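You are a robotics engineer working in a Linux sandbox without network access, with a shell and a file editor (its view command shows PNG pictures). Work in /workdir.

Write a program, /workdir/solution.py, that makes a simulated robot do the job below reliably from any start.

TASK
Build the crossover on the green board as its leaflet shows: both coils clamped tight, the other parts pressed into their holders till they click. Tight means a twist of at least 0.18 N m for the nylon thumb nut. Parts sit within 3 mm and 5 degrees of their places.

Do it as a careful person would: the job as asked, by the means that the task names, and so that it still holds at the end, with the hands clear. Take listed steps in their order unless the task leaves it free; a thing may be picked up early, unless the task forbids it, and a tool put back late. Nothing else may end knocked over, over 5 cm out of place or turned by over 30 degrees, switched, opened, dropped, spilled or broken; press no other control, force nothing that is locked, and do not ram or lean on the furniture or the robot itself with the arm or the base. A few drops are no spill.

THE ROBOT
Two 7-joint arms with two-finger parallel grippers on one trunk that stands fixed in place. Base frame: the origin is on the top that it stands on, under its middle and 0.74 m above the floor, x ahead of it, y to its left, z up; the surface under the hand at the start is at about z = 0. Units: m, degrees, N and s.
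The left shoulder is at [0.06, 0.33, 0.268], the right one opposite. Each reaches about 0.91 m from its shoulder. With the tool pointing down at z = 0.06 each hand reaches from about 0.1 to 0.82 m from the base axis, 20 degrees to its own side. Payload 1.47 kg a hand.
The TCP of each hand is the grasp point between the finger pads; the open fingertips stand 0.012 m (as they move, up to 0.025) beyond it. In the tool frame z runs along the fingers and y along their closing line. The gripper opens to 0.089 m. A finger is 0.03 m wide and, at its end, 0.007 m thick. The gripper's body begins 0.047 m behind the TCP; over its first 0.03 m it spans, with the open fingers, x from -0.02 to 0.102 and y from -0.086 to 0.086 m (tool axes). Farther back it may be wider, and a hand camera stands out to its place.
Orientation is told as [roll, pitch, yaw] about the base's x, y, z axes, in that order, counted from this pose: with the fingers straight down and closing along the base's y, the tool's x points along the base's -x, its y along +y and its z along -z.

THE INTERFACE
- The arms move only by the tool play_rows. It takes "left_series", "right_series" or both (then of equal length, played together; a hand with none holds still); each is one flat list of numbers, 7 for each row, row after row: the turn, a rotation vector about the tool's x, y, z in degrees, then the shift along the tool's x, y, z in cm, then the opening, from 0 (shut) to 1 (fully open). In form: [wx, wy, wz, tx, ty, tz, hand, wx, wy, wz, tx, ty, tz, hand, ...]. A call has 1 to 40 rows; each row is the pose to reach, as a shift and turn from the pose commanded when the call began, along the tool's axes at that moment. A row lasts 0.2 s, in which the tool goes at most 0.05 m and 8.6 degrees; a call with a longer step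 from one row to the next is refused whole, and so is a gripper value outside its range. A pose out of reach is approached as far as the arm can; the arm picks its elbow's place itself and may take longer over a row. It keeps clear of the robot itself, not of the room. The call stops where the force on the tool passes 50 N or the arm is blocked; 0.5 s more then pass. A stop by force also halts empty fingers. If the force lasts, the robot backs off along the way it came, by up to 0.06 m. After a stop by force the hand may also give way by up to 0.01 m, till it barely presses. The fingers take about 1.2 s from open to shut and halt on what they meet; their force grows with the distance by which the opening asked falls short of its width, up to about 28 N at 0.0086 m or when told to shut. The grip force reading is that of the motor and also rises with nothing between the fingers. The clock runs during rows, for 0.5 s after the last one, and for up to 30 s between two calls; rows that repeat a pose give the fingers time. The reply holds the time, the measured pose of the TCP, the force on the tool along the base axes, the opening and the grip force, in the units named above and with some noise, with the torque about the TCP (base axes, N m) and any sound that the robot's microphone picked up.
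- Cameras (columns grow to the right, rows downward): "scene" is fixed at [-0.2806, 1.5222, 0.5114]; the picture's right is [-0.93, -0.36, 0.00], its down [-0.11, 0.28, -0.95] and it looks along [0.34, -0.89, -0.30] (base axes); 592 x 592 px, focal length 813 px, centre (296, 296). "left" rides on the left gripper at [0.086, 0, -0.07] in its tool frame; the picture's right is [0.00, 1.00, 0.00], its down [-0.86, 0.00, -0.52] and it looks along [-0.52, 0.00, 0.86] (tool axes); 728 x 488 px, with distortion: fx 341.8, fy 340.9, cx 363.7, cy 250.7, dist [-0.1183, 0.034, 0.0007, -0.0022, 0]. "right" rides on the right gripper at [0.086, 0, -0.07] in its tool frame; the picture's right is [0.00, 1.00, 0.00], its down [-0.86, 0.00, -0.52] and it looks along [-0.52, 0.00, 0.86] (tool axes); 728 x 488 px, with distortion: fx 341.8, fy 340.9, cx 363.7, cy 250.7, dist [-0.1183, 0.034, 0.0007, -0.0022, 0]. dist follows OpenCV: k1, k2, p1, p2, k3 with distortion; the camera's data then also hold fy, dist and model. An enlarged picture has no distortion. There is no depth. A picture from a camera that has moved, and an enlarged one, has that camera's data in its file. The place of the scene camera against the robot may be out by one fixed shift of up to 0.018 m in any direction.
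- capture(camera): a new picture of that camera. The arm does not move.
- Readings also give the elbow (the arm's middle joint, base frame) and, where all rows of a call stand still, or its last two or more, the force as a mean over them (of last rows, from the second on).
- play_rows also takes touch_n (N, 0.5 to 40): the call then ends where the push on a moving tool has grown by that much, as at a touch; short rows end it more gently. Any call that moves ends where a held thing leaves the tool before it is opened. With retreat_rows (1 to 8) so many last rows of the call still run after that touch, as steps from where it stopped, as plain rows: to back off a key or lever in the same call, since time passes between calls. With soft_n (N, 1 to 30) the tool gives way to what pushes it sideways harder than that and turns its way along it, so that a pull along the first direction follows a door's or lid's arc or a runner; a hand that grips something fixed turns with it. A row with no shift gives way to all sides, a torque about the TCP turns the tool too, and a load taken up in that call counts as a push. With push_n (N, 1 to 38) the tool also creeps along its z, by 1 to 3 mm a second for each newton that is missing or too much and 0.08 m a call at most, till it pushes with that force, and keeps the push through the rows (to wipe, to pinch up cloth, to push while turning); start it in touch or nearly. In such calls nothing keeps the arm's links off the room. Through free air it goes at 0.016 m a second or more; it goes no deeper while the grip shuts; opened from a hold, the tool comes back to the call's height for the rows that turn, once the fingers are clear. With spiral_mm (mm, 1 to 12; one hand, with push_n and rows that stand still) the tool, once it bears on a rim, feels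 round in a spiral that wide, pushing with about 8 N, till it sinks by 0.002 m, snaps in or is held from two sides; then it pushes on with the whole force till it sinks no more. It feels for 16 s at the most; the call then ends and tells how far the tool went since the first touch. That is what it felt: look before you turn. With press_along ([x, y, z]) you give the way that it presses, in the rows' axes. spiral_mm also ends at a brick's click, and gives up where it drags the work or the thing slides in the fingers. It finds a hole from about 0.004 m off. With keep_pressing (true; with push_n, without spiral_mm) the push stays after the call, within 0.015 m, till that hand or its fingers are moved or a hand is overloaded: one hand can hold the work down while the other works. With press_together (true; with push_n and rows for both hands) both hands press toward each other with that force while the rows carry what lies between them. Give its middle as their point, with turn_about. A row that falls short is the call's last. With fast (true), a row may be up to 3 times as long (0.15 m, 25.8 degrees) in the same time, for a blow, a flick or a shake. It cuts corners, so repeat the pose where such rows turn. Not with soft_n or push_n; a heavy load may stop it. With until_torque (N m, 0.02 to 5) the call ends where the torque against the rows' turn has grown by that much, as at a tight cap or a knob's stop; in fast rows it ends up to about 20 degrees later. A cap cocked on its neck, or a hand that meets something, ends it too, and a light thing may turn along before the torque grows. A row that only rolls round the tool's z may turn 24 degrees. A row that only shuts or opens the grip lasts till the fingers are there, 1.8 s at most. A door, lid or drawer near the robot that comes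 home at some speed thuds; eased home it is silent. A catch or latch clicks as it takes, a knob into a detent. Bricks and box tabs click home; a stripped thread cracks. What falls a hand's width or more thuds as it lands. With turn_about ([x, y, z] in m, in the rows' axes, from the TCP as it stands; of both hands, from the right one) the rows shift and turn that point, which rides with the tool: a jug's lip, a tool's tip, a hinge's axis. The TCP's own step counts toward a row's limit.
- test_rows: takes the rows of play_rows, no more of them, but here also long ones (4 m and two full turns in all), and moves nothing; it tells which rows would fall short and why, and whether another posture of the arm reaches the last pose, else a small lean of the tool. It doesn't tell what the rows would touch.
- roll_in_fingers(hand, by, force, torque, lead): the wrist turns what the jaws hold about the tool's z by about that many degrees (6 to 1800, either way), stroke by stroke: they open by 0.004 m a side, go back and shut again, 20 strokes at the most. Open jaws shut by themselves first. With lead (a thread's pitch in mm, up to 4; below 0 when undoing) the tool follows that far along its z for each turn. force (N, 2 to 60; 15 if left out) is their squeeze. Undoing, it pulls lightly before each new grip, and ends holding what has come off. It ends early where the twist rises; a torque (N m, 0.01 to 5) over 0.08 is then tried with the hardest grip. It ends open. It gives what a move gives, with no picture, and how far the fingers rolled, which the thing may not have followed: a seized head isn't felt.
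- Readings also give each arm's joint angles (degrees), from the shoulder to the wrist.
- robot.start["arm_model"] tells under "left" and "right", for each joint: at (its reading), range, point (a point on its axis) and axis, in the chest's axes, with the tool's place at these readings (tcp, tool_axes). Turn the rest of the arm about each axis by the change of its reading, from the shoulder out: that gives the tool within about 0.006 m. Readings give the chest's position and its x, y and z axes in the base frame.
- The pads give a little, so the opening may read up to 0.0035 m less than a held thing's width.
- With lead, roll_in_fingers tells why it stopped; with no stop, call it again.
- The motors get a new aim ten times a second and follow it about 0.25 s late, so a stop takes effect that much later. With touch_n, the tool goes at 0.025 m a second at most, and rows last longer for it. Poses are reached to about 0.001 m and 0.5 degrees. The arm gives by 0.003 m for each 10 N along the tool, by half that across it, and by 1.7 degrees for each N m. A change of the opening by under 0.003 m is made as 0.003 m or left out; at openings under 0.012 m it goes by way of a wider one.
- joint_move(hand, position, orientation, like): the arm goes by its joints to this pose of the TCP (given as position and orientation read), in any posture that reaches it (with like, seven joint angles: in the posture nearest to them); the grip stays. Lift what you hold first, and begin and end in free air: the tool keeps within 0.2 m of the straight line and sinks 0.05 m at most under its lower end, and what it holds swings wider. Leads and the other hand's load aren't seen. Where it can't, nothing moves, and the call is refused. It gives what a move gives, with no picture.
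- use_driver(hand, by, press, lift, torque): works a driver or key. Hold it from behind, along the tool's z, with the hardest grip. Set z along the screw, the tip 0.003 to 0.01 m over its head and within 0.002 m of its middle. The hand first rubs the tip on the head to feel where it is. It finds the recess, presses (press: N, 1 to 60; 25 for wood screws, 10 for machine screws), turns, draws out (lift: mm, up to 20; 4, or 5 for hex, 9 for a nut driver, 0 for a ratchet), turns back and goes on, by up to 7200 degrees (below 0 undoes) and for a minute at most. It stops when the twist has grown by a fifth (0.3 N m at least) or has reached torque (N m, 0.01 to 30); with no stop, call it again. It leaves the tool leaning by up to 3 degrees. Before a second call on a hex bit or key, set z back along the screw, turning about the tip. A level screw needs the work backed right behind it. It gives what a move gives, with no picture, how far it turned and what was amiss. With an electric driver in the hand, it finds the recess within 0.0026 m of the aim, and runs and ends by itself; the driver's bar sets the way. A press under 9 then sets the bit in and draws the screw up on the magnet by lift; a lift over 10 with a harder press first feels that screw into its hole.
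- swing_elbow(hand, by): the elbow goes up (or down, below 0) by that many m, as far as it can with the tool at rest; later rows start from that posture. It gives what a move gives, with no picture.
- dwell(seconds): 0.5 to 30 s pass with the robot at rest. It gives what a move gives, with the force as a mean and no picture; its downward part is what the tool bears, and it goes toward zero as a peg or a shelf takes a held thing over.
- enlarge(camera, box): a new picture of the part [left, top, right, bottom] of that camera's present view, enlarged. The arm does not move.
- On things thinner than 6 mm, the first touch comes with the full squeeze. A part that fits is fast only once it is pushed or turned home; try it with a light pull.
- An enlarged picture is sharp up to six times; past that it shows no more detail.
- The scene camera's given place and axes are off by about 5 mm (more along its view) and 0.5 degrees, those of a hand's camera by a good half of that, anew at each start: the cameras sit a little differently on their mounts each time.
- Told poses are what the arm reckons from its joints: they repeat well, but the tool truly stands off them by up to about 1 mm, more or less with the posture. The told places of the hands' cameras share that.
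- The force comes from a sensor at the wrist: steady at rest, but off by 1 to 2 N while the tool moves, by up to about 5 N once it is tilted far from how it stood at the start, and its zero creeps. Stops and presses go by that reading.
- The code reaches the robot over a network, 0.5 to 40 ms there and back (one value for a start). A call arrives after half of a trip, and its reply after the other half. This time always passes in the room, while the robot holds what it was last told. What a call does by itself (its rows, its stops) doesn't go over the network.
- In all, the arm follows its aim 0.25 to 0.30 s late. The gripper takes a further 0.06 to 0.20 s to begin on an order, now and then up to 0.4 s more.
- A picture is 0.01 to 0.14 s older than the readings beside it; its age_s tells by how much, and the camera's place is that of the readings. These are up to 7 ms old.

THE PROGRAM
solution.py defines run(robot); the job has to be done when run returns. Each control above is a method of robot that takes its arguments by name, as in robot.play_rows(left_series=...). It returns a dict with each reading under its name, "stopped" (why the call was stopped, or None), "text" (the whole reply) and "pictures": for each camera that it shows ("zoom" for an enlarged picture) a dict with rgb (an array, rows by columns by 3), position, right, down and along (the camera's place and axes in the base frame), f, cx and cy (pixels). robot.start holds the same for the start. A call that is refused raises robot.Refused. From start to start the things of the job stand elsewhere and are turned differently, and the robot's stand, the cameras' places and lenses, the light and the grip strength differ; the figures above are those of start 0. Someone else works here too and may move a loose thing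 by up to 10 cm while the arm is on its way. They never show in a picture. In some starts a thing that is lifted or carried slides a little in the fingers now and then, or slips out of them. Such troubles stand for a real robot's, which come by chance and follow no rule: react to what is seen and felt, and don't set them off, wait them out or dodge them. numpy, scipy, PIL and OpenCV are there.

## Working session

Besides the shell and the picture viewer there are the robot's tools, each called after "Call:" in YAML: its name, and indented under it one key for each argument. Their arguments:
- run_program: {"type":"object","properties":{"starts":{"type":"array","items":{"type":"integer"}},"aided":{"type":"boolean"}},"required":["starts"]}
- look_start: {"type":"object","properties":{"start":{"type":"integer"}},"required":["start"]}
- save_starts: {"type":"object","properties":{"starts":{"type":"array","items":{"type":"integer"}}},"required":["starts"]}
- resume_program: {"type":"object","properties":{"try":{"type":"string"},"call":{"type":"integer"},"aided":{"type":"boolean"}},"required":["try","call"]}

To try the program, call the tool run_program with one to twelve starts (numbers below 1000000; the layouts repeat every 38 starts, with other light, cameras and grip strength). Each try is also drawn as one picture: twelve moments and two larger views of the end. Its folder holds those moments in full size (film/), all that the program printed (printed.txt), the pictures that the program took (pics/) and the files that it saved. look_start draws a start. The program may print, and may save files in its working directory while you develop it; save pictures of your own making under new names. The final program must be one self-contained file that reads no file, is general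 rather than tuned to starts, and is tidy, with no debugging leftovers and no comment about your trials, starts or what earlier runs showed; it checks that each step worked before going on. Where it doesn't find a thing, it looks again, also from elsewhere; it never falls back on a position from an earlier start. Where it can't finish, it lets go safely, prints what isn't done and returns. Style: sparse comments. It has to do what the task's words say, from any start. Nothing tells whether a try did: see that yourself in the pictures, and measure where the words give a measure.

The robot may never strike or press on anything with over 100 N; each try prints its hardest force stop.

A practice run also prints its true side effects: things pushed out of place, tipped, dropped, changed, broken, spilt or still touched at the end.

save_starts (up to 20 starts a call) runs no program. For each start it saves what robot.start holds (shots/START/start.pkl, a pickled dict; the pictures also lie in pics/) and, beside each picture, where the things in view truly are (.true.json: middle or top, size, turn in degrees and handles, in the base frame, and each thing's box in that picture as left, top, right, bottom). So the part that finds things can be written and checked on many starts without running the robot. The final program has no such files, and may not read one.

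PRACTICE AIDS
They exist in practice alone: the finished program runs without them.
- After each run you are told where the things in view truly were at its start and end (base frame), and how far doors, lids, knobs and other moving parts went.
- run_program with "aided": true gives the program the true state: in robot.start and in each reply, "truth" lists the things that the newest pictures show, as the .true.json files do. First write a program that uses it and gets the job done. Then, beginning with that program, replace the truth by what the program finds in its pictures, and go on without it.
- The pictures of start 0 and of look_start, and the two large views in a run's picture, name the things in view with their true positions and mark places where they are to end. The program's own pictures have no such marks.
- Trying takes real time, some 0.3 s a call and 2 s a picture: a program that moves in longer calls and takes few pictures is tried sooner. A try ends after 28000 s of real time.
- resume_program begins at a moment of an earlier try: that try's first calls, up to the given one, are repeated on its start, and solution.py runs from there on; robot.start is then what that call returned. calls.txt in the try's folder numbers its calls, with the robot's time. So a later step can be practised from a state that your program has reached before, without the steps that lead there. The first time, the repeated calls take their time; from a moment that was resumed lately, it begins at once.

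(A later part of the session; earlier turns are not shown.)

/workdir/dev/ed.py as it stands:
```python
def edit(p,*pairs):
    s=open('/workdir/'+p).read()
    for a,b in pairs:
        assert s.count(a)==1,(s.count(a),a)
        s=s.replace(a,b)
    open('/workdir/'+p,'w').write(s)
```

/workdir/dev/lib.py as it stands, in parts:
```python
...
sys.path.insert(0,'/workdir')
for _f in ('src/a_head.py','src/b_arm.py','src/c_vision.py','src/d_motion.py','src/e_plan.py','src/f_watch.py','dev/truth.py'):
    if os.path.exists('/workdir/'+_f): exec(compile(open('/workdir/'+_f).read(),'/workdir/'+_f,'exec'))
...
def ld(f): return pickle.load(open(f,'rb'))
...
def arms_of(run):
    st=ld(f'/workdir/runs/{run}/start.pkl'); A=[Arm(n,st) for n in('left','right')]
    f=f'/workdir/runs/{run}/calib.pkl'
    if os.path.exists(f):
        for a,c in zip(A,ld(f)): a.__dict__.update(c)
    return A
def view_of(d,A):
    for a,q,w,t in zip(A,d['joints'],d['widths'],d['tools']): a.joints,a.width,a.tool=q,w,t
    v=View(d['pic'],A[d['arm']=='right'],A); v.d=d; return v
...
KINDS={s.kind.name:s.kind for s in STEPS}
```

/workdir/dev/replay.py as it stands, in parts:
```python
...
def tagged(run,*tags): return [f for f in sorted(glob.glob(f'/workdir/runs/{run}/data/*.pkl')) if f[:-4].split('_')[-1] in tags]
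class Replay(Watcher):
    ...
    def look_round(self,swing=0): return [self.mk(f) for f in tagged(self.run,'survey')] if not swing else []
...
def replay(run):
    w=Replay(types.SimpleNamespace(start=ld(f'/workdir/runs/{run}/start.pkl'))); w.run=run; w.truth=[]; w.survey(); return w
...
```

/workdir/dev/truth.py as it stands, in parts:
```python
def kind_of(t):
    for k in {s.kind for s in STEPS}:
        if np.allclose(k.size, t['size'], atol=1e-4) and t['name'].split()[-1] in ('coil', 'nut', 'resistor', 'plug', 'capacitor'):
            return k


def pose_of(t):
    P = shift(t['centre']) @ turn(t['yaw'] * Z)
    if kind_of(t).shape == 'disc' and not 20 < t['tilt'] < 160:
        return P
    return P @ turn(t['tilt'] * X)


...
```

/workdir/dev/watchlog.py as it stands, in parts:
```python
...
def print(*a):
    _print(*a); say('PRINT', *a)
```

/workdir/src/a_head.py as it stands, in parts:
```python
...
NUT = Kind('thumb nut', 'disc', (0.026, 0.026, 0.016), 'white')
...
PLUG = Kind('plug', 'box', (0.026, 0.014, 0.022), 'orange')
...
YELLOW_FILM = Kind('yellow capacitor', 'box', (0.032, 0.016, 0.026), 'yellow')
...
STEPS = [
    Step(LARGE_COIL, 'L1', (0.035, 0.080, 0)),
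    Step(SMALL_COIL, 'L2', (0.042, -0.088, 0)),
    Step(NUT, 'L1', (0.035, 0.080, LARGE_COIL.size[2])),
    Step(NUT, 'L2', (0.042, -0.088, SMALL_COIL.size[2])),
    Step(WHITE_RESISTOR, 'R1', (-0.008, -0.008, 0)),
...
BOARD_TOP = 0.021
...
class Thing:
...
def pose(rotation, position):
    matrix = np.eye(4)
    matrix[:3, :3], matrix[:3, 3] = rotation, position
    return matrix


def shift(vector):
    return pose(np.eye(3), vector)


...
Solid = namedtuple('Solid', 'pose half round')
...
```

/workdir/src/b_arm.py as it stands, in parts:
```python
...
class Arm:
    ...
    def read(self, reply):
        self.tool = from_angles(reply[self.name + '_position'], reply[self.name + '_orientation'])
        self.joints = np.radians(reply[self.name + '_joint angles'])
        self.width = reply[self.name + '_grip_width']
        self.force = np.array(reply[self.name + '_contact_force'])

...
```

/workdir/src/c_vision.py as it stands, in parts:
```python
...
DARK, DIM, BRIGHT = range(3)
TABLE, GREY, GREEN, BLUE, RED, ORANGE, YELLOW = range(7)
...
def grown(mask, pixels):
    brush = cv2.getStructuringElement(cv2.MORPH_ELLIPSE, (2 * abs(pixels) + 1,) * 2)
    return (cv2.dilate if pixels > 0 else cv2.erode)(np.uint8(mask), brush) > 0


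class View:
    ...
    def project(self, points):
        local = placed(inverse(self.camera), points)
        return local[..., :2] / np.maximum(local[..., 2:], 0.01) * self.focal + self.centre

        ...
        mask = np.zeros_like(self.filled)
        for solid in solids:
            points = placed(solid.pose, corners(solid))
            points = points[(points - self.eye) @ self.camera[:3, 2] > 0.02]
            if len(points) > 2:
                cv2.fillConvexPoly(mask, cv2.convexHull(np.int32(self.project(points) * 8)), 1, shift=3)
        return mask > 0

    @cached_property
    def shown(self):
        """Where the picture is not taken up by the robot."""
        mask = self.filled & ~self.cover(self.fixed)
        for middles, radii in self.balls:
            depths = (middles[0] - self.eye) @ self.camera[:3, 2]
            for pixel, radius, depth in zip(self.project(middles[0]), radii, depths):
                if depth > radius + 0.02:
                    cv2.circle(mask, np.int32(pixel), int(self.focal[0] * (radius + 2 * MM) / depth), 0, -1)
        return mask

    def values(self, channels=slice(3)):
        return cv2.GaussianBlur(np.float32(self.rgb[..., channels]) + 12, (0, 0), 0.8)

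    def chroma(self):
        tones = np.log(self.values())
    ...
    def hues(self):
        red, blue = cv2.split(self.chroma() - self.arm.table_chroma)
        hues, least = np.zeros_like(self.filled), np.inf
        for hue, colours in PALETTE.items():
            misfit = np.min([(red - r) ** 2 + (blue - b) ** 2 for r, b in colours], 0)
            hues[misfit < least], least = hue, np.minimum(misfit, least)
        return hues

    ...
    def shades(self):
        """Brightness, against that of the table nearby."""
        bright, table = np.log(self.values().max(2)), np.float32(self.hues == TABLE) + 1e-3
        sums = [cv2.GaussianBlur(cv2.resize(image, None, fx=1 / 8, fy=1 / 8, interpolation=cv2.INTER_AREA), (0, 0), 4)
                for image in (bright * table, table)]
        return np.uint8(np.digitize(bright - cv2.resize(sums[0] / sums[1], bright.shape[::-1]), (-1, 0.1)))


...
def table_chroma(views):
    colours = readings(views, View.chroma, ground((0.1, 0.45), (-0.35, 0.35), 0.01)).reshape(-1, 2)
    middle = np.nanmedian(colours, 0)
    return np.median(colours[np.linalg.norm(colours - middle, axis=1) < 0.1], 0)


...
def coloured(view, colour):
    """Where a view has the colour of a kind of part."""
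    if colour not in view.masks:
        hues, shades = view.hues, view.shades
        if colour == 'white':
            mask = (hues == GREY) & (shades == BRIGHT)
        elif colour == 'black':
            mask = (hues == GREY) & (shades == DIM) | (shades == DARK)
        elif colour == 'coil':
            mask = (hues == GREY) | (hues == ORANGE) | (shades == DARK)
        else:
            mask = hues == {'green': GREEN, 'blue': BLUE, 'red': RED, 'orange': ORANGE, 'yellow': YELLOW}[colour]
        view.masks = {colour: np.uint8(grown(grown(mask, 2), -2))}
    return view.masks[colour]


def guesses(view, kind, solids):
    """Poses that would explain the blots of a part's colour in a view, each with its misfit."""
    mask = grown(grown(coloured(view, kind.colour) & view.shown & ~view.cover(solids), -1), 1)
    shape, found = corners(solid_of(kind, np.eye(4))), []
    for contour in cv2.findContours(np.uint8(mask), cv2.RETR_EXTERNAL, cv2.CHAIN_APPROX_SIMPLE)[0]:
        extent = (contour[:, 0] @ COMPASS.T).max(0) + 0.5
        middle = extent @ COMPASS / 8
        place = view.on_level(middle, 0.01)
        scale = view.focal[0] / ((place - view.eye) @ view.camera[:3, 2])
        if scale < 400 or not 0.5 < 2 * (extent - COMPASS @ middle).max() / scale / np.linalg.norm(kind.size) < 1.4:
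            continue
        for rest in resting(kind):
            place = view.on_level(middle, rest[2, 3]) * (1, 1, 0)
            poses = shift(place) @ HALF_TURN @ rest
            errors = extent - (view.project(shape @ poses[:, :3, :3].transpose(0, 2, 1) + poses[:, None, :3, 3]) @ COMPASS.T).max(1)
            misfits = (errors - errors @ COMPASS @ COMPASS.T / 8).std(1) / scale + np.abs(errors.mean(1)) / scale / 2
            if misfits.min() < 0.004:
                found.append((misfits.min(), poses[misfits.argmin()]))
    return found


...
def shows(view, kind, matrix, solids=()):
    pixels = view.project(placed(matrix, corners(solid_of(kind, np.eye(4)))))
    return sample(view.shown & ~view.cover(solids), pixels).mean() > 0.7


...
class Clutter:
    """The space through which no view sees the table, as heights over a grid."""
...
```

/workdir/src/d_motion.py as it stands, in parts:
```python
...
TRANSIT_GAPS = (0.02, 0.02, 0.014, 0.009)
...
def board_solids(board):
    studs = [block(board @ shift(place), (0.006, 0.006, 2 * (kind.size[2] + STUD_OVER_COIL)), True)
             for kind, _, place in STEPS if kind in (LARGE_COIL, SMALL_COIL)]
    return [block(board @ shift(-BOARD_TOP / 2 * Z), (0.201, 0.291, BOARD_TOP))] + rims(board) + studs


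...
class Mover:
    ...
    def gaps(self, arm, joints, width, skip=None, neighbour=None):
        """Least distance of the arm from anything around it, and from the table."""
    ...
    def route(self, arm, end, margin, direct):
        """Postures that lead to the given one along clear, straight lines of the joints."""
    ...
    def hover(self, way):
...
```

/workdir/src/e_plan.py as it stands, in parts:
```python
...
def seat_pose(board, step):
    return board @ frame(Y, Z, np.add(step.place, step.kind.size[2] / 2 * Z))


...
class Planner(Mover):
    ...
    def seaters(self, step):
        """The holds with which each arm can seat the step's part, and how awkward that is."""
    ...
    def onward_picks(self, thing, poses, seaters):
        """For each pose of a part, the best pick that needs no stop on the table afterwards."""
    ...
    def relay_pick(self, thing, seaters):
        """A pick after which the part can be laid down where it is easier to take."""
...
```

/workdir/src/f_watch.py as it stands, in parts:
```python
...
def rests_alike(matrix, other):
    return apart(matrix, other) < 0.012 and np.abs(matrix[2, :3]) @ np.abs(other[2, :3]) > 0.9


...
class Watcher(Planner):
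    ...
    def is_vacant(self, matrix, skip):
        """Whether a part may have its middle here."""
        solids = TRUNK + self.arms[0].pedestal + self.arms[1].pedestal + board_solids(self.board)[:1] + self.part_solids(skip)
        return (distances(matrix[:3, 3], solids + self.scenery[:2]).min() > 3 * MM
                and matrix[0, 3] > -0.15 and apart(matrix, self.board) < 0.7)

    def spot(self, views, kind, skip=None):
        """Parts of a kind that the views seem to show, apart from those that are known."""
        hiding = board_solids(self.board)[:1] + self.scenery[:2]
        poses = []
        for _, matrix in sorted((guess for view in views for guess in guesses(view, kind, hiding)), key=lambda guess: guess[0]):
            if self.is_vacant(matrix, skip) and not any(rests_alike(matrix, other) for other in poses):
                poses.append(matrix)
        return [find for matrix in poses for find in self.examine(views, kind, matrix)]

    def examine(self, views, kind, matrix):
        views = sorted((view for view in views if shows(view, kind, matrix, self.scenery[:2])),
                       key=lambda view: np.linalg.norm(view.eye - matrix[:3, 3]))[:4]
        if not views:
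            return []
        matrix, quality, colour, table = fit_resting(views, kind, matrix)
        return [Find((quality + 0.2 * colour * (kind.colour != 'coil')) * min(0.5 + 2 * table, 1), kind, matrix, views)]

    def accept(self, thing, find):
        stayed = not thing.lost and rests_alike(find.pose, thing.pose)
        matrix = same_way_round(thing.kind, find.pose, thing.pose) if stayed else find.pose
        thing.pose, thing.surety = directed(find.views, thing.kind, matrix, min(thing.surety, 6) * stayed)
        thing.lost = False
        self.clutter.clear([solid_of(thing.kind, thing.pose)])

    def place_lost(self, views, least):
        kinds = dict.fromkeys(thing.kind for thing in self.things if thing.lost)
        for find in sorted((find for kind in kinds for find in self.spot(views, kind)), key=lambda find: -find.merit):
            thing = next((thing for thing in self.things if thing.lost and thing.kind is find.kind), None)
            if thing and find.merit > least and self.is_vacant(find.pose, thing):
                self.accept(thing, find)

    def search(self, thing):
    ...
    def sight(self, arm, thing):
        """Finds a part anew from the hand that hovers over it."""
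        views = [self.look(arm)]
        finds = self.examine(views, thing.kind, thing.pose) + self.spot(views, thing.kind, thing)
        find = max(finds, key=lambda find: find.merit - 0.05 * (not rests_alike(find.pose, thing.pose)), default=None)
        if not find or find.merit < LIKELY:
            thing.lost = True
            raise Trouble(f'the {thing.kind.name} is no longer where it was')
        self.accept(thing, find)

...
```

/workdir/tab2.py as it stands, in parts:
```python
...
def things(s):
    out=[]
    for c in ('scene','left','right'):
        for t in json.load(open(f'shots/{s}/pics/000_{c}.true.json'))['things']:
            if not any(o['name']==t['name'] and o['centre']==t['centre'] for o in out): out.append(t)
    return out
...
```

View /workdir/view/a.jpg

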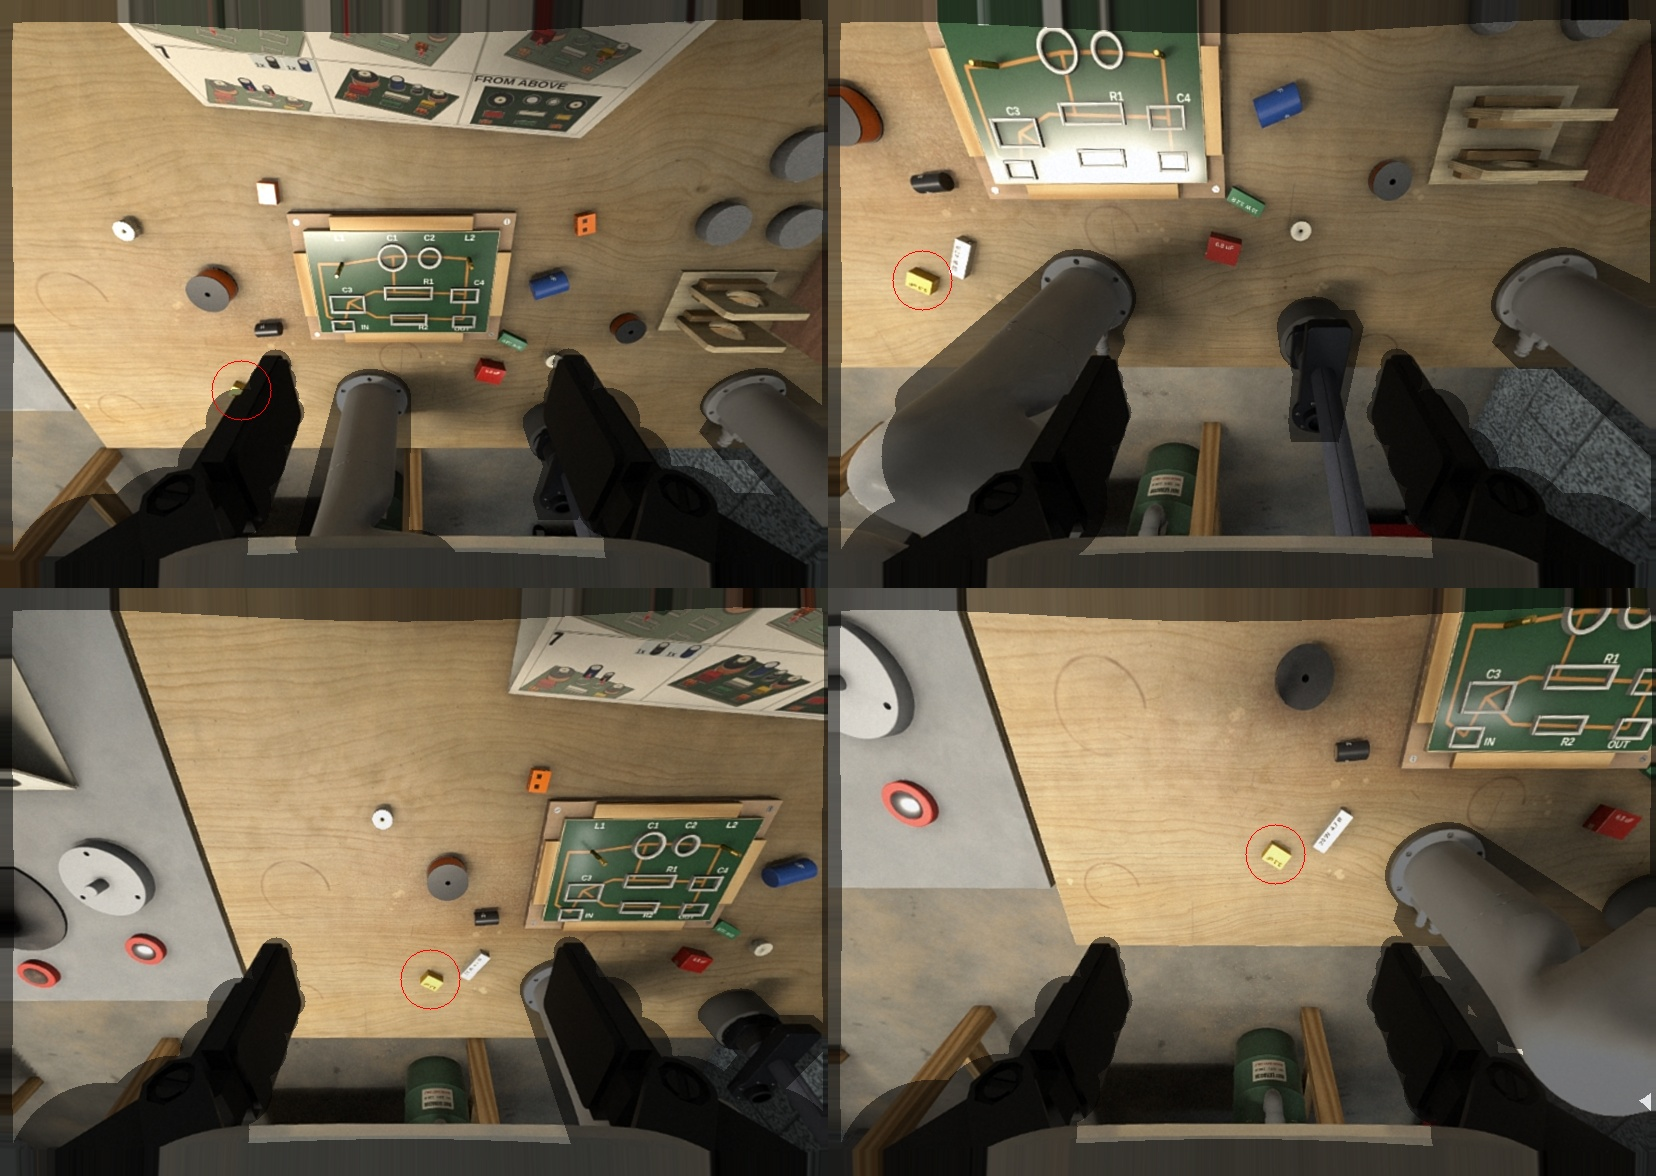

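```bash
cd /workdir && cat > dev/margin.py <<'EOF'
# how many survey views propose each part rightly
exec(open('/workdir/dev/replay.py').read().split("if __name__")[0])
def survey_views(run):
    A=arms_of(run); V=[view_of(ld(f),A) for f in tagged(run,'survey')]
    for a in A:
        mine=[v for v in V if v.arm is a]
        if mine: a.table_chroma=table_chroma(mine)
    T=[]
    for v in V:
        for t in v.d['truth'] or []:
            if not any(o['name']==t['name'] and np.allclose(o['centre'],t['centre'],atol=.005) for o in T): T.append(t)
    return V,T
if __name__=='__main__':
  for run in sys.argv[1:]:
    V,T=survey_views(run); out=[]; N=0
    B=[t for t in T if t['name']=='crossover board']; hide=board_solids(shift((*B[0]['centre'][:2],BOARD_TOP)))[:1] if B else []
    for kind in KINDS.values():
        G=[guesses(v,kind,hide) for v in V]; N+=sum(map(len,G))
        for t in T:
            if kind_of(t) is kind:
                M=pose_of(t); n=sum(shows(v,kind,M) for v in V); k=sum(any(rests_alike(g,M) for _,g in gs) for gs in G)
                out.append('%s %d/%d%s'%(kind.name[:3],k,n,'!!' if k<2 else ''))
    print(run,N,' '.join(out),flush=True)
EOF
R=$(ls runs | grep -E "^02[5-7]"); echo $R; (python3 dev/margin.py $(echo $R | cut -d' ' -f1-10) > /tmp/m1.txt &  python3 dev/margin.py $(echo $R | cut -d' ' -f11-) > /tmp/m2.txt; wait); cat /tmp/m1.txt /tmp/m2.txt
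```

```text
025_start13 025_start14 026_start15 026_start16 026_start17 026_start18 026_start19 026_start20 026_start21 026_start22 026_start23 026_start24 026_start25 026_start26 027_start11 027_start24 027_start28 027_start31 027_start35 027_start9
025_start13 334 lar 6/8 sma 8/8 thu 4/6 thu 7/7 whi 5/5 gre 7/8 plu 6/7 plu 7/9 red 9/9 yel 7/7 blu 5/8 bla 8/9
025_start14 337 lar 7/8 sma 6/6 thu 4/9 thu 4/8 whi 8/9 gre 5/6 plu 3/8 plu 8/8 red 8/8 yel 6/9 blu 8/9 bla 7/7
026_start15 339 lar 7/7 sma 6/7 thu 6/7 thu 6/10 whi 6/6 gre 6/7 plu 5/7 plu 2/9 red 6/6 yel 8/8 blu 6/6 bla 6/7
026_start16 385 lar 5/7 sma 6/7 thu 4/8 thu 5/10 whi 6/9 gre 7/10 plu 5/6 plu 7/10 red 8/10 yel 6/8 blu 3/5 bla 6/10
026_start17 322 lar 9/9 sma 6/6 thu 7/7 thu 4/6 whi 6/7 gre 9/10 plu 6/8 plu 4/10 red 6/6 yel 5/6 blu 6/6 bla 7/7
026_start18 339 lar 7/7 sma 8/8 thu 6/6 thu 4/6 whi 9/9 gre 8/8 plu 8/6 plu 7/9 red 7/8 yel 8/10 blu 7/7 bla 9/9
026_start19 362 lar 4/6 sma 7/8 thu 4/7 thu 6/7 whi 5/7 gre 5/6 plu 6/9 plu 4/6 red 6/7 yel 5/6 blu 6/6 bla 8/9
026_start20 359 lar 6/6 sma 5/6 thu 5/7 thu 4/7 whi 6/8 gre 8/10 plu 5/5 plu 5/6 red 6/9 yel 6/9 blu 5/6 bla 7/7
026_start21 336 lar 9/9 sma 6/6 thu 5/8 thu 4/6 whi 7/9 gre 4/10 plu 8/9 plu 6/6 red 7/8 yel 8/8 blu 3/6 bla 7/9
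026_start22 349 lar 8/8 sma 5/6 thu 8/10 thu 7/10 whi 9/9 gre 6/7 plu 6/7 plu 6/9 red 6/6 yel 7/7 blu 5/5 bla 5/6
026_start23 356 lar 8/9 sma 6/6 thu 7/9 thu 6/9 whi 7/7 gre 6/6 plu 6/7 plu 8/9 red 8/9 yel 6/10 blu 6/6 bla 5/6
026_start24 373 lar 4/5 sma 5/6 thu 8/10 thu 5/7 whi 5/7 gre 9/9 plu 9/9 plu 7/8 red 7/7 yel 3/8 blu 6/8 bla 6/6
026_start25 339 lar 9/9 sma 5/5 thu 7/9 thu 6/10 whi 9/9 gre 8/8 plu 7/9 plu 5/6 red 7/9 yel 5/9 blu 6/6 bla 6/6
026_start26 347 lar 8/8 sma 4/5 thu 6/8 thu 4/8 whi 7/9 gre 8/8 plu 6/10 plu 4/6 red 5/6 yel 7/9 blu 6/7 bla 6/6
027_start11 395 lar 8/8 sma 9/10 thu 7/9 thu 8/8 whi 7/8 gre 4/5 plu 7/8 plu 6/10 red 3/4 yel 8/9 blu 7/7 bla 3/4
027_start24 390 lar 5/5 sma 6/6 thu 8/10 thu 4/7 whi 5/7 gre 9/9 plu 9/9 plu 7/8 red 7/7 yel 4/8 blu 7/8 bla 6/6
027_start28 345 lar 6/7 sma 6/6 thu 4/5 thu 8/10 whi 8/8 gre 7/7 plu 6/7 plu 6/6 red 4/4 yel 8/8 blu 5/6 bla 7/10
027_start31 365 lar 5/6 sma 6/6 thu 8/9 thu 3/5 whi 5/5 gre 7/8 plu 7/6 plu 4/7 red 6/6 yel 3/5 blu 4/9 bla 5/8
027_start35 382 lar 6/6 sma 8/9 thu 6/7 thu 3/4 whi 4/5 gre 8/9 plu 5/6 plu 5/6 red 8/8 yel 1/4!! blu 6/9 bla 6/6
027_start9 405 lar 4/4 sma 9/9 thu 4/5 thu 2/5 whi 2/4 gre 7/10 plu 4/6 plu 7/7 red 5/6 yel 1/2!! blu 7/7 bla 4/5
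```

```bash
cd /workdir && cat > /tmp/y2.py <<'EOF'
exec(open('/workdir/dev/margin.py').read().split("if __name__=='__main__':\n  for")[0])
ims=[]
for run in ('027_start35','027_start9','026_start24','027_start31','026_start15','025_start14'):
    V,T=survey_views(run); row=[]
    kind=YELLOW_FILM if run[-2:] not in('15','14') else PLUG
    t=[t for t in T if kind_of(t) is kind][int(run[-2:]=='15')]; M=pose_of(t)
    for v in V:
        if shows(v,kind,M) and len(row)<8:
            px=np.int32(v.project(M[None,:3,3])[0]); top=np.int32(v.project(M[None,:3,3]+.007*Z)[0])
            sl=np.s_[px[1]-25:px[1]+25,px[0]-25:px[0]+25]
            if v.rgb[sl].shape!=(50,50,3): continue
            pal=np.uint8([(150,120,80),(150,150,150),(0,200,0),(0,0,255),(255,0,0),(255,128,0),(255,255,0)])
            row.append(cv2.resize(np.vstack([v.rgb[sl],pal[v.hues[sl]]]),None,fx=2.6,fy=2,interpolation=0))
            print(run,v.rgb[top[1]-2:top[1]+3,top[0]-2:top[0]+3].reshape(-1,3).mean(0).round(),v.rgb[px[1]+22,px[0]+22],v.arm.table_chroma,v.shades[top[1],top[0]])
    ims.append(np.hstack((row+[row[0]*0]*8)[:8]))
cv2.imwrite('/workdir/view/a.jpg',np.vstack(ims)[...,::-1])
EOF
python3 /tmp/y2.py
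```

```text
027_start35 [250. 247. 147.] [209 178 132] [ 0.156 -0.297] 2
027_start35 [232. 230. 142.] [204 173 127] [ 0.156 -0.297] 2
027_start35 [240. 240. 159.] [216 188 142] [ 0.156 -0.297] 2
027_start35 [246. 246. 170.] [222 192 145] [ 0.156 -0.297] 2
027_start9 [255. 255. 255.] [236 219 192] [ 0.066 -0.154] 2
027_start9 [252. 252. 161.] [229 211 181] [ 0.066 -0.154] 2
026_start24 [241. 230. 169.] [188 161 130] [ 0.141 -0.233] 2
026_start24 [254. 254. 255.] [167 144 117] [ 0.141 -0.233] 2
026_start24 [252. 226. 104.] [160 133 101] [ 0.141 -0.233] 2
026_start24 [255. 255. 220.] [159 132 105] [ 0.141 -0.233] 2
026_start24 [247. 213.  87.] [145 116  83] [ 0.141 -0.233] 2
026_start24 [238. 195.  55.] [128  98  70] [ 0.141 -0.233] 2
026_start24 [246. 244. 245.] [160 137 113] [ 0.141 -0.233] 2
026_start24 [241. 215. 133.] [241 202 155] [ 0.145 -0.22 ] 2
027_start31 [255. 255.  96.] [195 171 123] [ 0.115 -0.245] 2
027_start31 [255. 255. 254.] [179 158 126] [ 0.115 -0.245] 2
027_start31 [245. 217.  77.] [104  88  67] [ 0.115 -0.245] 2
027_start31 [248. 215.  59.] [167 148 113] [ 0.115 -0.245] 2
027_start31 [250. 222.  64.] [234 197 146] [ 0.148 -0.246] 2
026_start15 [191. 133.  87.] [191 160 119] [ 0.175 -0.306] 1
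026_start15 [221. 173. 128.] [175 146 108] [ 0.175 -0.306] 2
026_start15 [236. 146.  72.] [174 144 104] [ 0.175 -0.306] 2
026_start15 [252. 247. 224.] [208 176 141] [ 0.175 -0.306] 2
026_start15 [246. 222. 185.] [151 121  85] [ 0.175 -0.306] 2
026_start15 [253. 190. 136.] [182 147 106] [ 0.175 -0.306] 2
026_start15 [237. 163.  96.] [183 157 115] [ 0.154 -0.29 ] 2
026_start15 [253. 195. 134.] [192 161 120] [ 0.154 -0.29 ] 2
025_start14 [205. 118.  54.] [94 80 54] [ 0.149 -0.28 ] 2
025_start14 [254. 223. 179.] [203 168 123] [ 0.188 -0.293] 2
025_start14 [254. 172. 107.] [190 158 118] [ 0.188 -0.293] 2
025_start14 [243. 193. 146.] [180 149 106] [ 0.188 -0.293] 2
025_start14 [237. 136.  64.] [170 140  99] [ 0.188 -0.293] 2
025_start14 [237. 142.  69.] [141 113  79] [ 0.188 -0.293] 2
025_start14 [255. 255. 247.] [142 113  81] [ 0.188 -0.293] 2
025_start14 [250. 187. 131.] [198 165 123] [ 0.188 -0.293] 2
```

View /workdir/view/a.jpg

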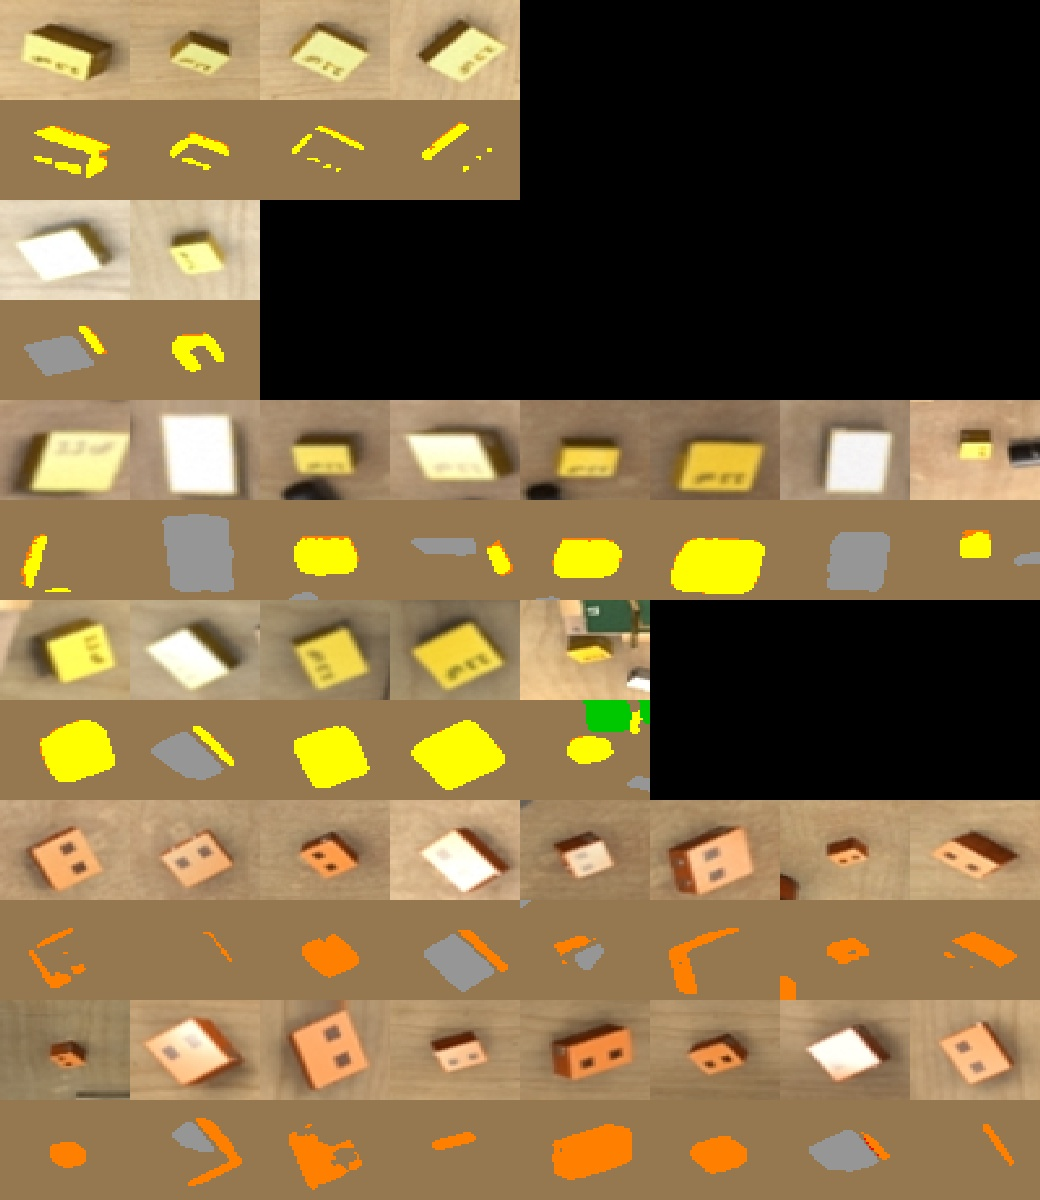

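```bash
cd /workdir && cat > /tmp/y3.py <<'EOF'
exec(open('/workdir/dev/margin.py').read().split("if __name__=='__main__':\n  for")[0])
def contrast(v,sig):
    tones=np.log(v.values()); table=np.float32(v.hues==TABLE)[...,None]+1e-3
    sums=[cv2.GaussianBlur(cv2.resize(im,None,fx=1/8,fy=1/8,interpolation=cv2.INTER_AREA),(0,0),sig) for im in (tones*table,table)]
    return tones-cv2.resize(sums[0]/sums[1][...,None],tones.shape[1::-1])
def mk(name,v,kind):
    if name=='wash': m=coloured0(v,kind.colour)>0; return m|(v.shades==BRIGHT)
    if not hasattr(v,'odd'):
        d=contrast(v,4); c=np.hypot(d[...,0]-d[...,1],d[...,2]-d[...,1]); v.odd={'odd':(d.max(2)>.12)|(c>.12)|(d.max(2)<-1),'odd2':(d.max(2)>.18)|(c>.16)|(d.max(2)<-1)}
    return v.odd[name]
coloured0=coloured
for run in sys.argv[1:]:
    V,T=survey_views(run)
    B=[t for t in T if t['name']=='crossover board']; hide=board_solids(shift((*B[0]['centre'][:2],BOARD_TOP)))[:1] if B else []
    out={}
    for name in ('own','wash','odd','odd2'):
      o=[];N=0
      for kind in KINDS.values():
        coloured=coloured0 if name=='own' else lambda v,c: np.uint8(grown(grown(mk(name,v,kind),2),-2))
        G=[guesses(v,kind,hide) for v in V]; N+=sum(map(len,G))
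        for t in T:
            if kind_of(t) is kind:
                M=pose_of(t); o.append('%s %d'%(kind.name[:3],sum(any(rests_alike(g,M) for _,g in gs) for gs in G)))
      print(run,'%-4s %4d'%(name,N),' '.join(o),flush=True)
EOF
(python3 /tmp/y3.py 027_start35 027_start9 026_start24 > /tmp/m1.txt & python3 /tmp/y3.py 027_start31 026_start15 025_start14 > /tmp/m2.txt; wait); cat /tmp/m1.txt /tmp/m2.txt
```

```text
027_start35 own   382 lar 6 sma 8 thu 6 thu 3 whi 4 gre 8 plu 5 plu 5 red 8 yel 1 blu 6 bla 6
027_start35 wash  863 lar 6 sma 6 thu 4 thu 3 whi 3 gre 7 plu 6 plu 6 red 6 yel 4 blu 6 bla 5
027_start35 odd   848 lar 5 sma 4 thu 6 thu 4 whi 3 gre 7 plu 6 plu 6 red 7 yel 4 blu 5 bla 5
027_start35 odd2  909 lar 6 sma 7 thu 6 thu 4 whi 4 gre 8 plu 6 plu 6 red 8 yel 4 blu 7 bla 6
027_start9 own   405 lar 4 sma 9 thu 4 thu 2 whi 2 gre 7 plu 4 plu 7 red 5 yel 1 blu 7 bla 4
027_start9 wash  871 lar 4 sma 9 thu 2 thu 3 whi 4 gre 7 plu 5 plu 4 red 4 yel 2 blu 6 bla 3
027_start9 odd   760 lar 4 sma 7 thu 2 thu 4 whi 4 gre 5 plu 5 plu 5 red 4 yel 2 blu 5 bla 3
027_start9 odd2  677 lar 4 sma 9 thu 2 thu 4 whi 4 gre 9 plu 5 plu 6 red 5 yel 2 blu 6 bla 3
026_start24 own   373 lar 4 sma 5 thu 8 thu 5 whi 5 gre 9 plu 9 plu 7 red 7 yel 3 blu 6 bla 6
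026_start24 wash  785 lar 4 sma 3 thu 7 thu 5 whi 5 gre 7 plu 2 plu 8 red 2 yel 7 blu 3 bla 5
026_start24 odd   829 lar 4 sma 1 thu 8 thu 6 whi 7 gre 6 plu 4 plu 7 red 1 yel 5 blu 2 bla 5
026_start24 odd2  895 lar 4 sma 3 thu 8 thu 5 whi 6 gre 9 plu 7 plu 8 red 6 yel 6 blu 7 bla 5
027_start31 own   365 lar 5 sma 6 thu 8 thu 3 whi 5 gre 7 plu 7 plu 4 red 6 yel 3 blu 4 bla 5
027_start31 wash  771 lar 4 sma 5 thu 6 thu 3 whi 5 gre 7 plu 4 plu 6 red 5 yel 4 blu 4 bla 3
027_start31 odd   749 lar 4 sma 4 thu 7 thu 3 whi 5 gre 7 plu 6 plu 6 red 5 yel 4 blu 5 bla 3
027_start31 odd2  819 lar 4 sma 5 thu 7 thu 3 whi 5 gre 8 plu 6 plu 7 red 6 yel 4 blu 6 bla 4
026_start15 own   339 lar 7 sma 6 thu 6 thu 6 whi 6 gre 6 plu 5 plu 2 red 6 yel 8 blu 6 bla 6
026_start15 wash  687 lar 7 sma 5 thu 3 thu 5 whi 6 gre 5 plu 6 plu 8 red 1 yel 6 blu 5 bla 6
026_start15 odd   796 lar 7 sma 3 thu 4 thu 8 whi 6 gre 7 plu 4 plu 7 red 0 yel 6 blu 5 bla 6
026_start15 odd2  803 lar 7 sma 6 thu 6 thu 9 whi 6 gre 6 plu 5 plu 9 red 5 yel 9 blu 6 bla 6
025_start14 own   337 lar 7 sma 6 thu 4 thu 4 whi 8 gre 5 plu 3 plu 8 red 8 yel 6 blu 8 bla 7
025_start14 wash  789 lar 7 sma 6 thu 4 thu 2 whi 7 gre 5 plu 6 plu 9 red 7 yel 9 blu 7 bla 6
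025_start14 odd   892 lar 7 sma 6 thu 4 thu 3 whi 7 gre 6 plu 5 plu 9 red 7 yel 9 blu 7 bla 6
025_start14 odd2  820 lar 7 sma 6 thu 4 thu 4 whi 9 gre 6 plu 8 plu 9 red 7 yel 10 blu 8 bla 7
```

```bash
cd /workdir && python3 - <<'EOF'
from dev.ed import edit
edit('src/c_vision.py',
('''    @cached_property
    def shades(self):
        """Brightness, against that of the table nearby."""
        bright, table = np.log(self.values().max(2)), np.float32(self.hues == TABLE) + 1e-3
        sums = [cv2.GaussianBlur(cv2.resize(image, None, fx=1 / 8, fy=1 / 8, interpolation=cv2.INTER_AREA), (0, 0), 4)
                for image in (bright * table, table)]
        return np.uint8(np.digitize(bright - cv2.resize(sums[0] / sums[1], bright.shape[::-1]), (-1, 0.1)))
''','''    def contrast(self, values):
        """Logarithm of the values over those of the table nearby."""
        tones, table = np.log(values), np.float32(self.hues == TABLE) + 1e-3
        sums = [cv2.GaussianBlur(cv2.resize(image, None, fx=1 / 8, fy=1 / 8, interpolation=cv2.INTER_AREA), (0, 0), 4)
                for image in (tones * table, table)]
        return tones - cv2.resize(sums[0] / sums[1], tones.shape[::-1])

    @cached_property
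    def shades(self):
        return np.uint8(np.digitize(self.contrast(self.values().max(2)), (-1, 0.1)))

    @cached_property
    def unlike_table(self):
        red, green, blue = (self.contrast(self.values(channel)) for channel in range(3))
        return (np.max([red, green, blue], 0) > 0.18) | (np.hypot(red - green, blue - green) > 0.16) | (self.shades == DARK)
'''),
("""        if colour == 'white':
""","""        if colour == 'any':
            mask = view.unlike_table
        elif colour == 'white':
"""),
('''def guesses(view, kind, solids):
    """Poses that would explain the blots of a part's colour in a view, each with its misfit."""
    mask = grown(grown(coloured(view, kind.colour)''','''def guesses(view, kind, colour, solids):
    """Poses of a part that would explain the blots of a colour in a view, each with its misfit."""
    mask = grown(grown(coloured(view, colour)'''))
EOF
cat > /tmp/y4.py <<'EOF'
exec(open('/workdir/dev/replay.py').read().split("if __name__")[0])
for run in sys.argv[1:]:
    w=replay(run); V=w.look_round(); out=[]
    for t in w.things:
        if t.lost: print('lost',t.kind.name)
    for kind in KINDS.values():
        F=w.spot(V,kind,'any')
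        f=max(F,key=lambda f:f.merit,default=None)
        if f and f.merit>.3: out.append('%s %.2f %s'%(kind.name,f.merit,(f.pose-w.board)[:2,3]))
    print(run,out,flush=True)
EOF
python3 - <<'EOF'
import sys; sys.path.insert(0,'/workdir')
from dev.ed import edit
edit('src/f_watch.py',
("def spot(self, views, kind, skip=None):","def spot(self, views, kind, colour, skip=None):"),
("""        for _, matrix in sorted((guess for view in views for guess in guesses(view, kind, hiding)), key=lambda guess: guess[0]):
""","""        guessed = [guess for view in views for guess in guesses(view, kind, colour, hiding)]
        for _, matrix in sorted(guessed, key=lambda guess: guess[0]):
"""),
("""        kinds = dict.fromkeys(thing.kind for thing in self.things if thing.lost)
        for find in sorted((find for kind in kinds for find in self.spot(views, kind)), key=lambda find: -find.merit):
            thing = next((thing for thing in self.things if thing.lost and thing.kind is find.kind), None)
            if thing and find.merit > least and self.is_vacant(find.pose, thing):
                self.accept(thing, find)
""","""        for washed_out in (False, True):
            kinds = dict.fromkeys(thing.kind for thing in self.things if thing.lost)
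            finds = [find for kind in kinds for find in self.spot(views, kind, 'any' if washed_out else kind.colour)]
            for find in sorted(finds, key=lambda find: -find.merit):
                thing = next((thing for thing in self.things if thing.lost and thing.kind is find.kind), None)
                if thing and find.merit > least and self.is_vacant(find.pose, thing):
                    self.accept(thing, find)
"""),
("""        finds = self.examine(views, thing.kind, thing.pose) + self.spot(views, thing.kind, thing)
""","""        finds = self.examine(views, thing.kind, thing.pose)
        finds += [find for colour in (thing.kind.colour, 'any') for find in self.spot(views, thing.kind, colour, thing)]
"""))
edit('dev/margin.py',("guesses(v,kind,hide)","guesses(v,kind,kind.colour,hide)"))
EOF
(python3 /tmp/y4.py 027_start35 027_start9 027_start24 027_start11 > /tmp/m1.txt & python3 /tmp/y4.py 027_start31 027_start28 025_start14 026_start23 > /tmp/m2.txt; wait); cat /tmp/m1.txt /tmp/m2.txt
```

```text
027_start35 ['thumb nut 0.35 [-0.052 -0.482]', 'green resistor 0.35 [-0.033 -0.447]', 'yellow capacitor 0.31 [-0.033 -0.435]', 'black capacitor 0.37 [ 0.238 -0.202]']
027_start9 ['green resistor 0.39 [-0.033 -0.441]', 'plug 0.32 [-0.029 -0.509]', 'yellow capacitor 0.36 [-0.034 -0.441]', 'black capacitor 0.32 [-0.024 -0.509]']
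027_start24 ['thumb nut 0.32 [-0.072 -0.485]', 'green resistor 0.34 [-0.034 -0.435]', 'plug 0.31 [ 0.247 -0.261]', 'yellow capacitor 0.36 [ 0.245 -0.262]']
027_start11 ['thumb nut 0.30 [-0.002 -0.458]', 'white resistor 0.36 [0.05  0.425]', 'green resistor 0.36 [0.261 0.21 ]']
027_start31 ['green resistor 0.35 [-0.031 -0.449]', 'yellow capacitor 0.30 [-0.031 -0.434]', 'black capacitor 0.34 [-0.393  0.152]']
027_start28 ['thumb nut 0.76 [ 0.152 -0.288]', 'green resistor 0.39 [-0.041 -0.183]', 'yellow capacitor 0.37 [-0.041 -0.192]']
025_start14 ['white resistor 0.37 [-0.014  0.181]', 'green resistor 0.37 [0.222 0.244]']
026_start23 ['thumb nut 0.73 [-0.066  0.38 ]', 'green resistor 0.32 [-0.031 -0.455]']
```

```bash
cd /workdir && grep -E "THING thumb" runs/027_start28/log.txt runs/026_start23/log.txt; cat > /tmp/y5.py <<'EOF'
exec(open('/workdir/dev/replay.py').read().split("if __name__")[0])
for run in sys.argv[1:]:
    w=replay(run); V=w.look_round()
    print([t.pose[:3,3] for t in w.things if t.kind is NUT])
    print([(round(f.merit,2),f.pose[:3,3],f.pose[2,2]) for f in w.spot(V,NUT,'any') if f.merit>.3])
EOF
python3 /tmp/y5.py 027_start28
```

```text
runs/027_start28/log.txt:  THING thumb nut [ 451.3 -518.5    8. ] err [-0.7 -0.5  0. ] dz0 dy0 tilt 0/0 sure inf
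runs/027_start28/log.txt:  THING thumb nut [243.3   4.6   8. ] err [ 0.3 -0.4  0. ] dz0 dy0 tilt 0/0 sure inf
runs/026_start23/log.txt:  THING thumb nut [234.9 250.5   8. ] err [-0.1 -0.5  0. ] dz0 dy0 tilt 0/0 sure inf
runs/026_start23/log.txt:  THING thumb nut [ 127.8 -421.8    8. ] err [-0.2  0.2  0. ] dz0 dy0 tilt 0/0 sure inf
[array([ 0.451, -0.519,  0.008]), array([0.243, 0.005, 0.008])]
[(np.float64(0.31), array([ 0.306, -0.633,  0.013]), np.float64(6.123233995736766e-17)), (np.float64(0.76), array([ 0.451, -0.519,  0.008]), np.float64(1.0))]
```

```bash
cd /workdir && python3 - <<'EOF'
from dev.ed import edit
edit('src/f_watch.py',
("        return [find for matrix in poses for find in self.examine(views, kind, matrix)]",
 "        return [find for matrix in poses for find in self.examine(views, kind, matrix) if self.is_vacant(find.pose, skip)]"))
EOF
cat > dev/world.py <<'EOF'
# a planner on the world that a run's survey built
exec(open('/workdir/dev/replay.py').read().split("if __name__")[0])
def world(run,done=0):
    w=Watcher(types.SimpleNamespace(start=ld(f'/workdir/runs/{run}/start.pkl'))); d=ld(f'/workdir/runs/{run}/world.pkl')
    w.scenery=[Solid(*s) for s in d['scenery']]; w.clutter=Clutter.__new__(Clutter); w.clutter.__dict__.update(d['clutter']); w.board=d['board']; w.floor=0
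    w.things=[Thing(KINDS[n],p,lost=l,surety=s) for n,p,l,s in d['things']]
    for t,s in list(zip(w.things,STEPS))[:done]: t.seated,t.pose=True,seat_pose(w.board,s)
    for a in w.arms: a.joints=a.rest
    return w
def heightmap(w):
    H=w.clutter.heights[::-1,::-1]; return cv2.resize(cv2.applyColorMap(np.uint8(H/.3*255),cv2.COLORMAP_JET),None,fx=6,fy=6,interpolation=0)
EOF
cat > /tmp/b1.py <<'EOF'
exec(open('/workdir/dev/world.py').read())
w=world('027_start11',5); step=STEPS[5]; t=w.things[5]; S=w.seaters(step)
cv2.imwrite('/workdir/view/a.jpg',heightmap(w))
for it in range(8):
    p=w.onward_picks(t,[t.pose],S)[0] or w.relay_pick(t,S)
    if not p: print('none');break
    a=p.way.arm; a.width=.06
    print(a.name,'cost %.2f'%p.way.cost,np.degrees(p.way.joints).round(),p.way.hover[:3,3],p.way.goal[:3,2],w.gaps(a,p.way.joints[None],.06))
    for m in TRANSIT_GAPS:
        t0=time.time()
        try: print('  route',m,len(w.route(a,p.way.joints,m,True)),time.time()-t0);break
        except NoWay: print('  no',m,time.time()-t0)
    w.barred.append((a,p.way.goal))
EOF
python3 /tmp/b1.py; grep -n "joint_move\|refus" runs/027_start11/calls.txt | tail -42 | head -24 | cut -c1-250
```

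```text
right cost 2.23 [125. -39.   0. 169.  -2.  77.  -3.] [-0.002 -0.228  0.112] [ 0.294 -0.366 -0.883] (array([0.031]), array([0.087]))
  route 0.02 1 0.010217428207397461
right cost 2.70 [164. -51. -43. 169. -26.  85.  22.] [ 0.001 -0.232  0.112] [ 0.294 -0.366 -0.883] (array([0.026]), array([0.087]))
  route 0.02 1 0.016914844512939453
left cost 2.97 [ 72.  56.  61.  89.  98. -71. 103.] [ 0.001 -0.232  0.112] [ 0.294 -0.366 -0.883] (array([0.013]), array([0.087]))
  no 0.02 1.352238416671753
  no 0.02 1.3918242454528809
  no 0.014 1.4707517623901367
  no 0.009 3.6483373641967773
left cost 3.40 [ 72.  56.  61.  90.  98. -71. 104.] [-0.002 -0.228  0.112] [ 0.294 -0.366 -0.883] (array([0.016]), array([0.087]))
  no 0.02 1.3448874950408936
  no 0.02 1.16729736328125
  no 0.014 1.4660000801086426
  no 0.009 3.4673845767974854
right cost 4.29 [152. -51. -43. 169. -23.  84.  29.] [ 0.009 -0.228  0.111] [ 0.151 -0.445 -0.883] (array([0.026]), array([0.087]))
  route 0.02 1 0.010989904403686523
right cost 4.88 [-156.   24.  -69.  144.    9.   90.  160.] [-0.022 -0.216  0.098] [ 0.664 -0.582 -0.469] (array([0.041]), array([0.077]))
  route 0.02 1 0.00738525390625
left cost 5.13 [168.  43. -59. 123. -56.  31. 130.] [-0.022 -0.216  0.098] [ 0.664 -0.582 -0.469] (array([0.013]), array([0.077]))
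  no 0.02 5.0576865673065186
  no 0.02 4.751340866088867
  no 0.014 12.2787606716156
  no 0.009 17.589765071868896
left cost 5.46 [ 158.   54.  -61.   97. -172.  -29. -118.] [-0.013 -0.213  0.107] [ 0.443 -0.551 -0.707] (array([0.023]), array([0.083]))
  no 0.02 5.394589900970459
  no 0.02 7.542354583740234
  no 0.014 10.97080373764038
  no 0.009 17.447439432144165
79:79 153.2 s joint_move
85:85 163.2 s joint_move
93:93 174.1 s joint_move
101:101 333.2 s joint_move
109:109 344.0 s joint_move
117:117 513.2 s joint_move
118:118 516.0 s joint_move
126:126 529.2 s joint_move
127:127 532.2 s joint_move
129:129 536.1 s joint_move
137:137 545.6 s joint_move
138:138 548.6 s joint_move
139:139 550.9 s joint_move
140:140 556.7 s joint_move
148:148 571.1 s joint_move
152:152 576.4 s joint_move
156:156 582.3 s joint_move
157:157 584.8 s joint_move
158:158 606.5 s joint_move
159:159 608.6 s joint_move
167:167 620.6 s joint_move
168:168 623.0 s joint_move
169:169 656.2 s joint_move
172:172 659.8 s joint_move
```

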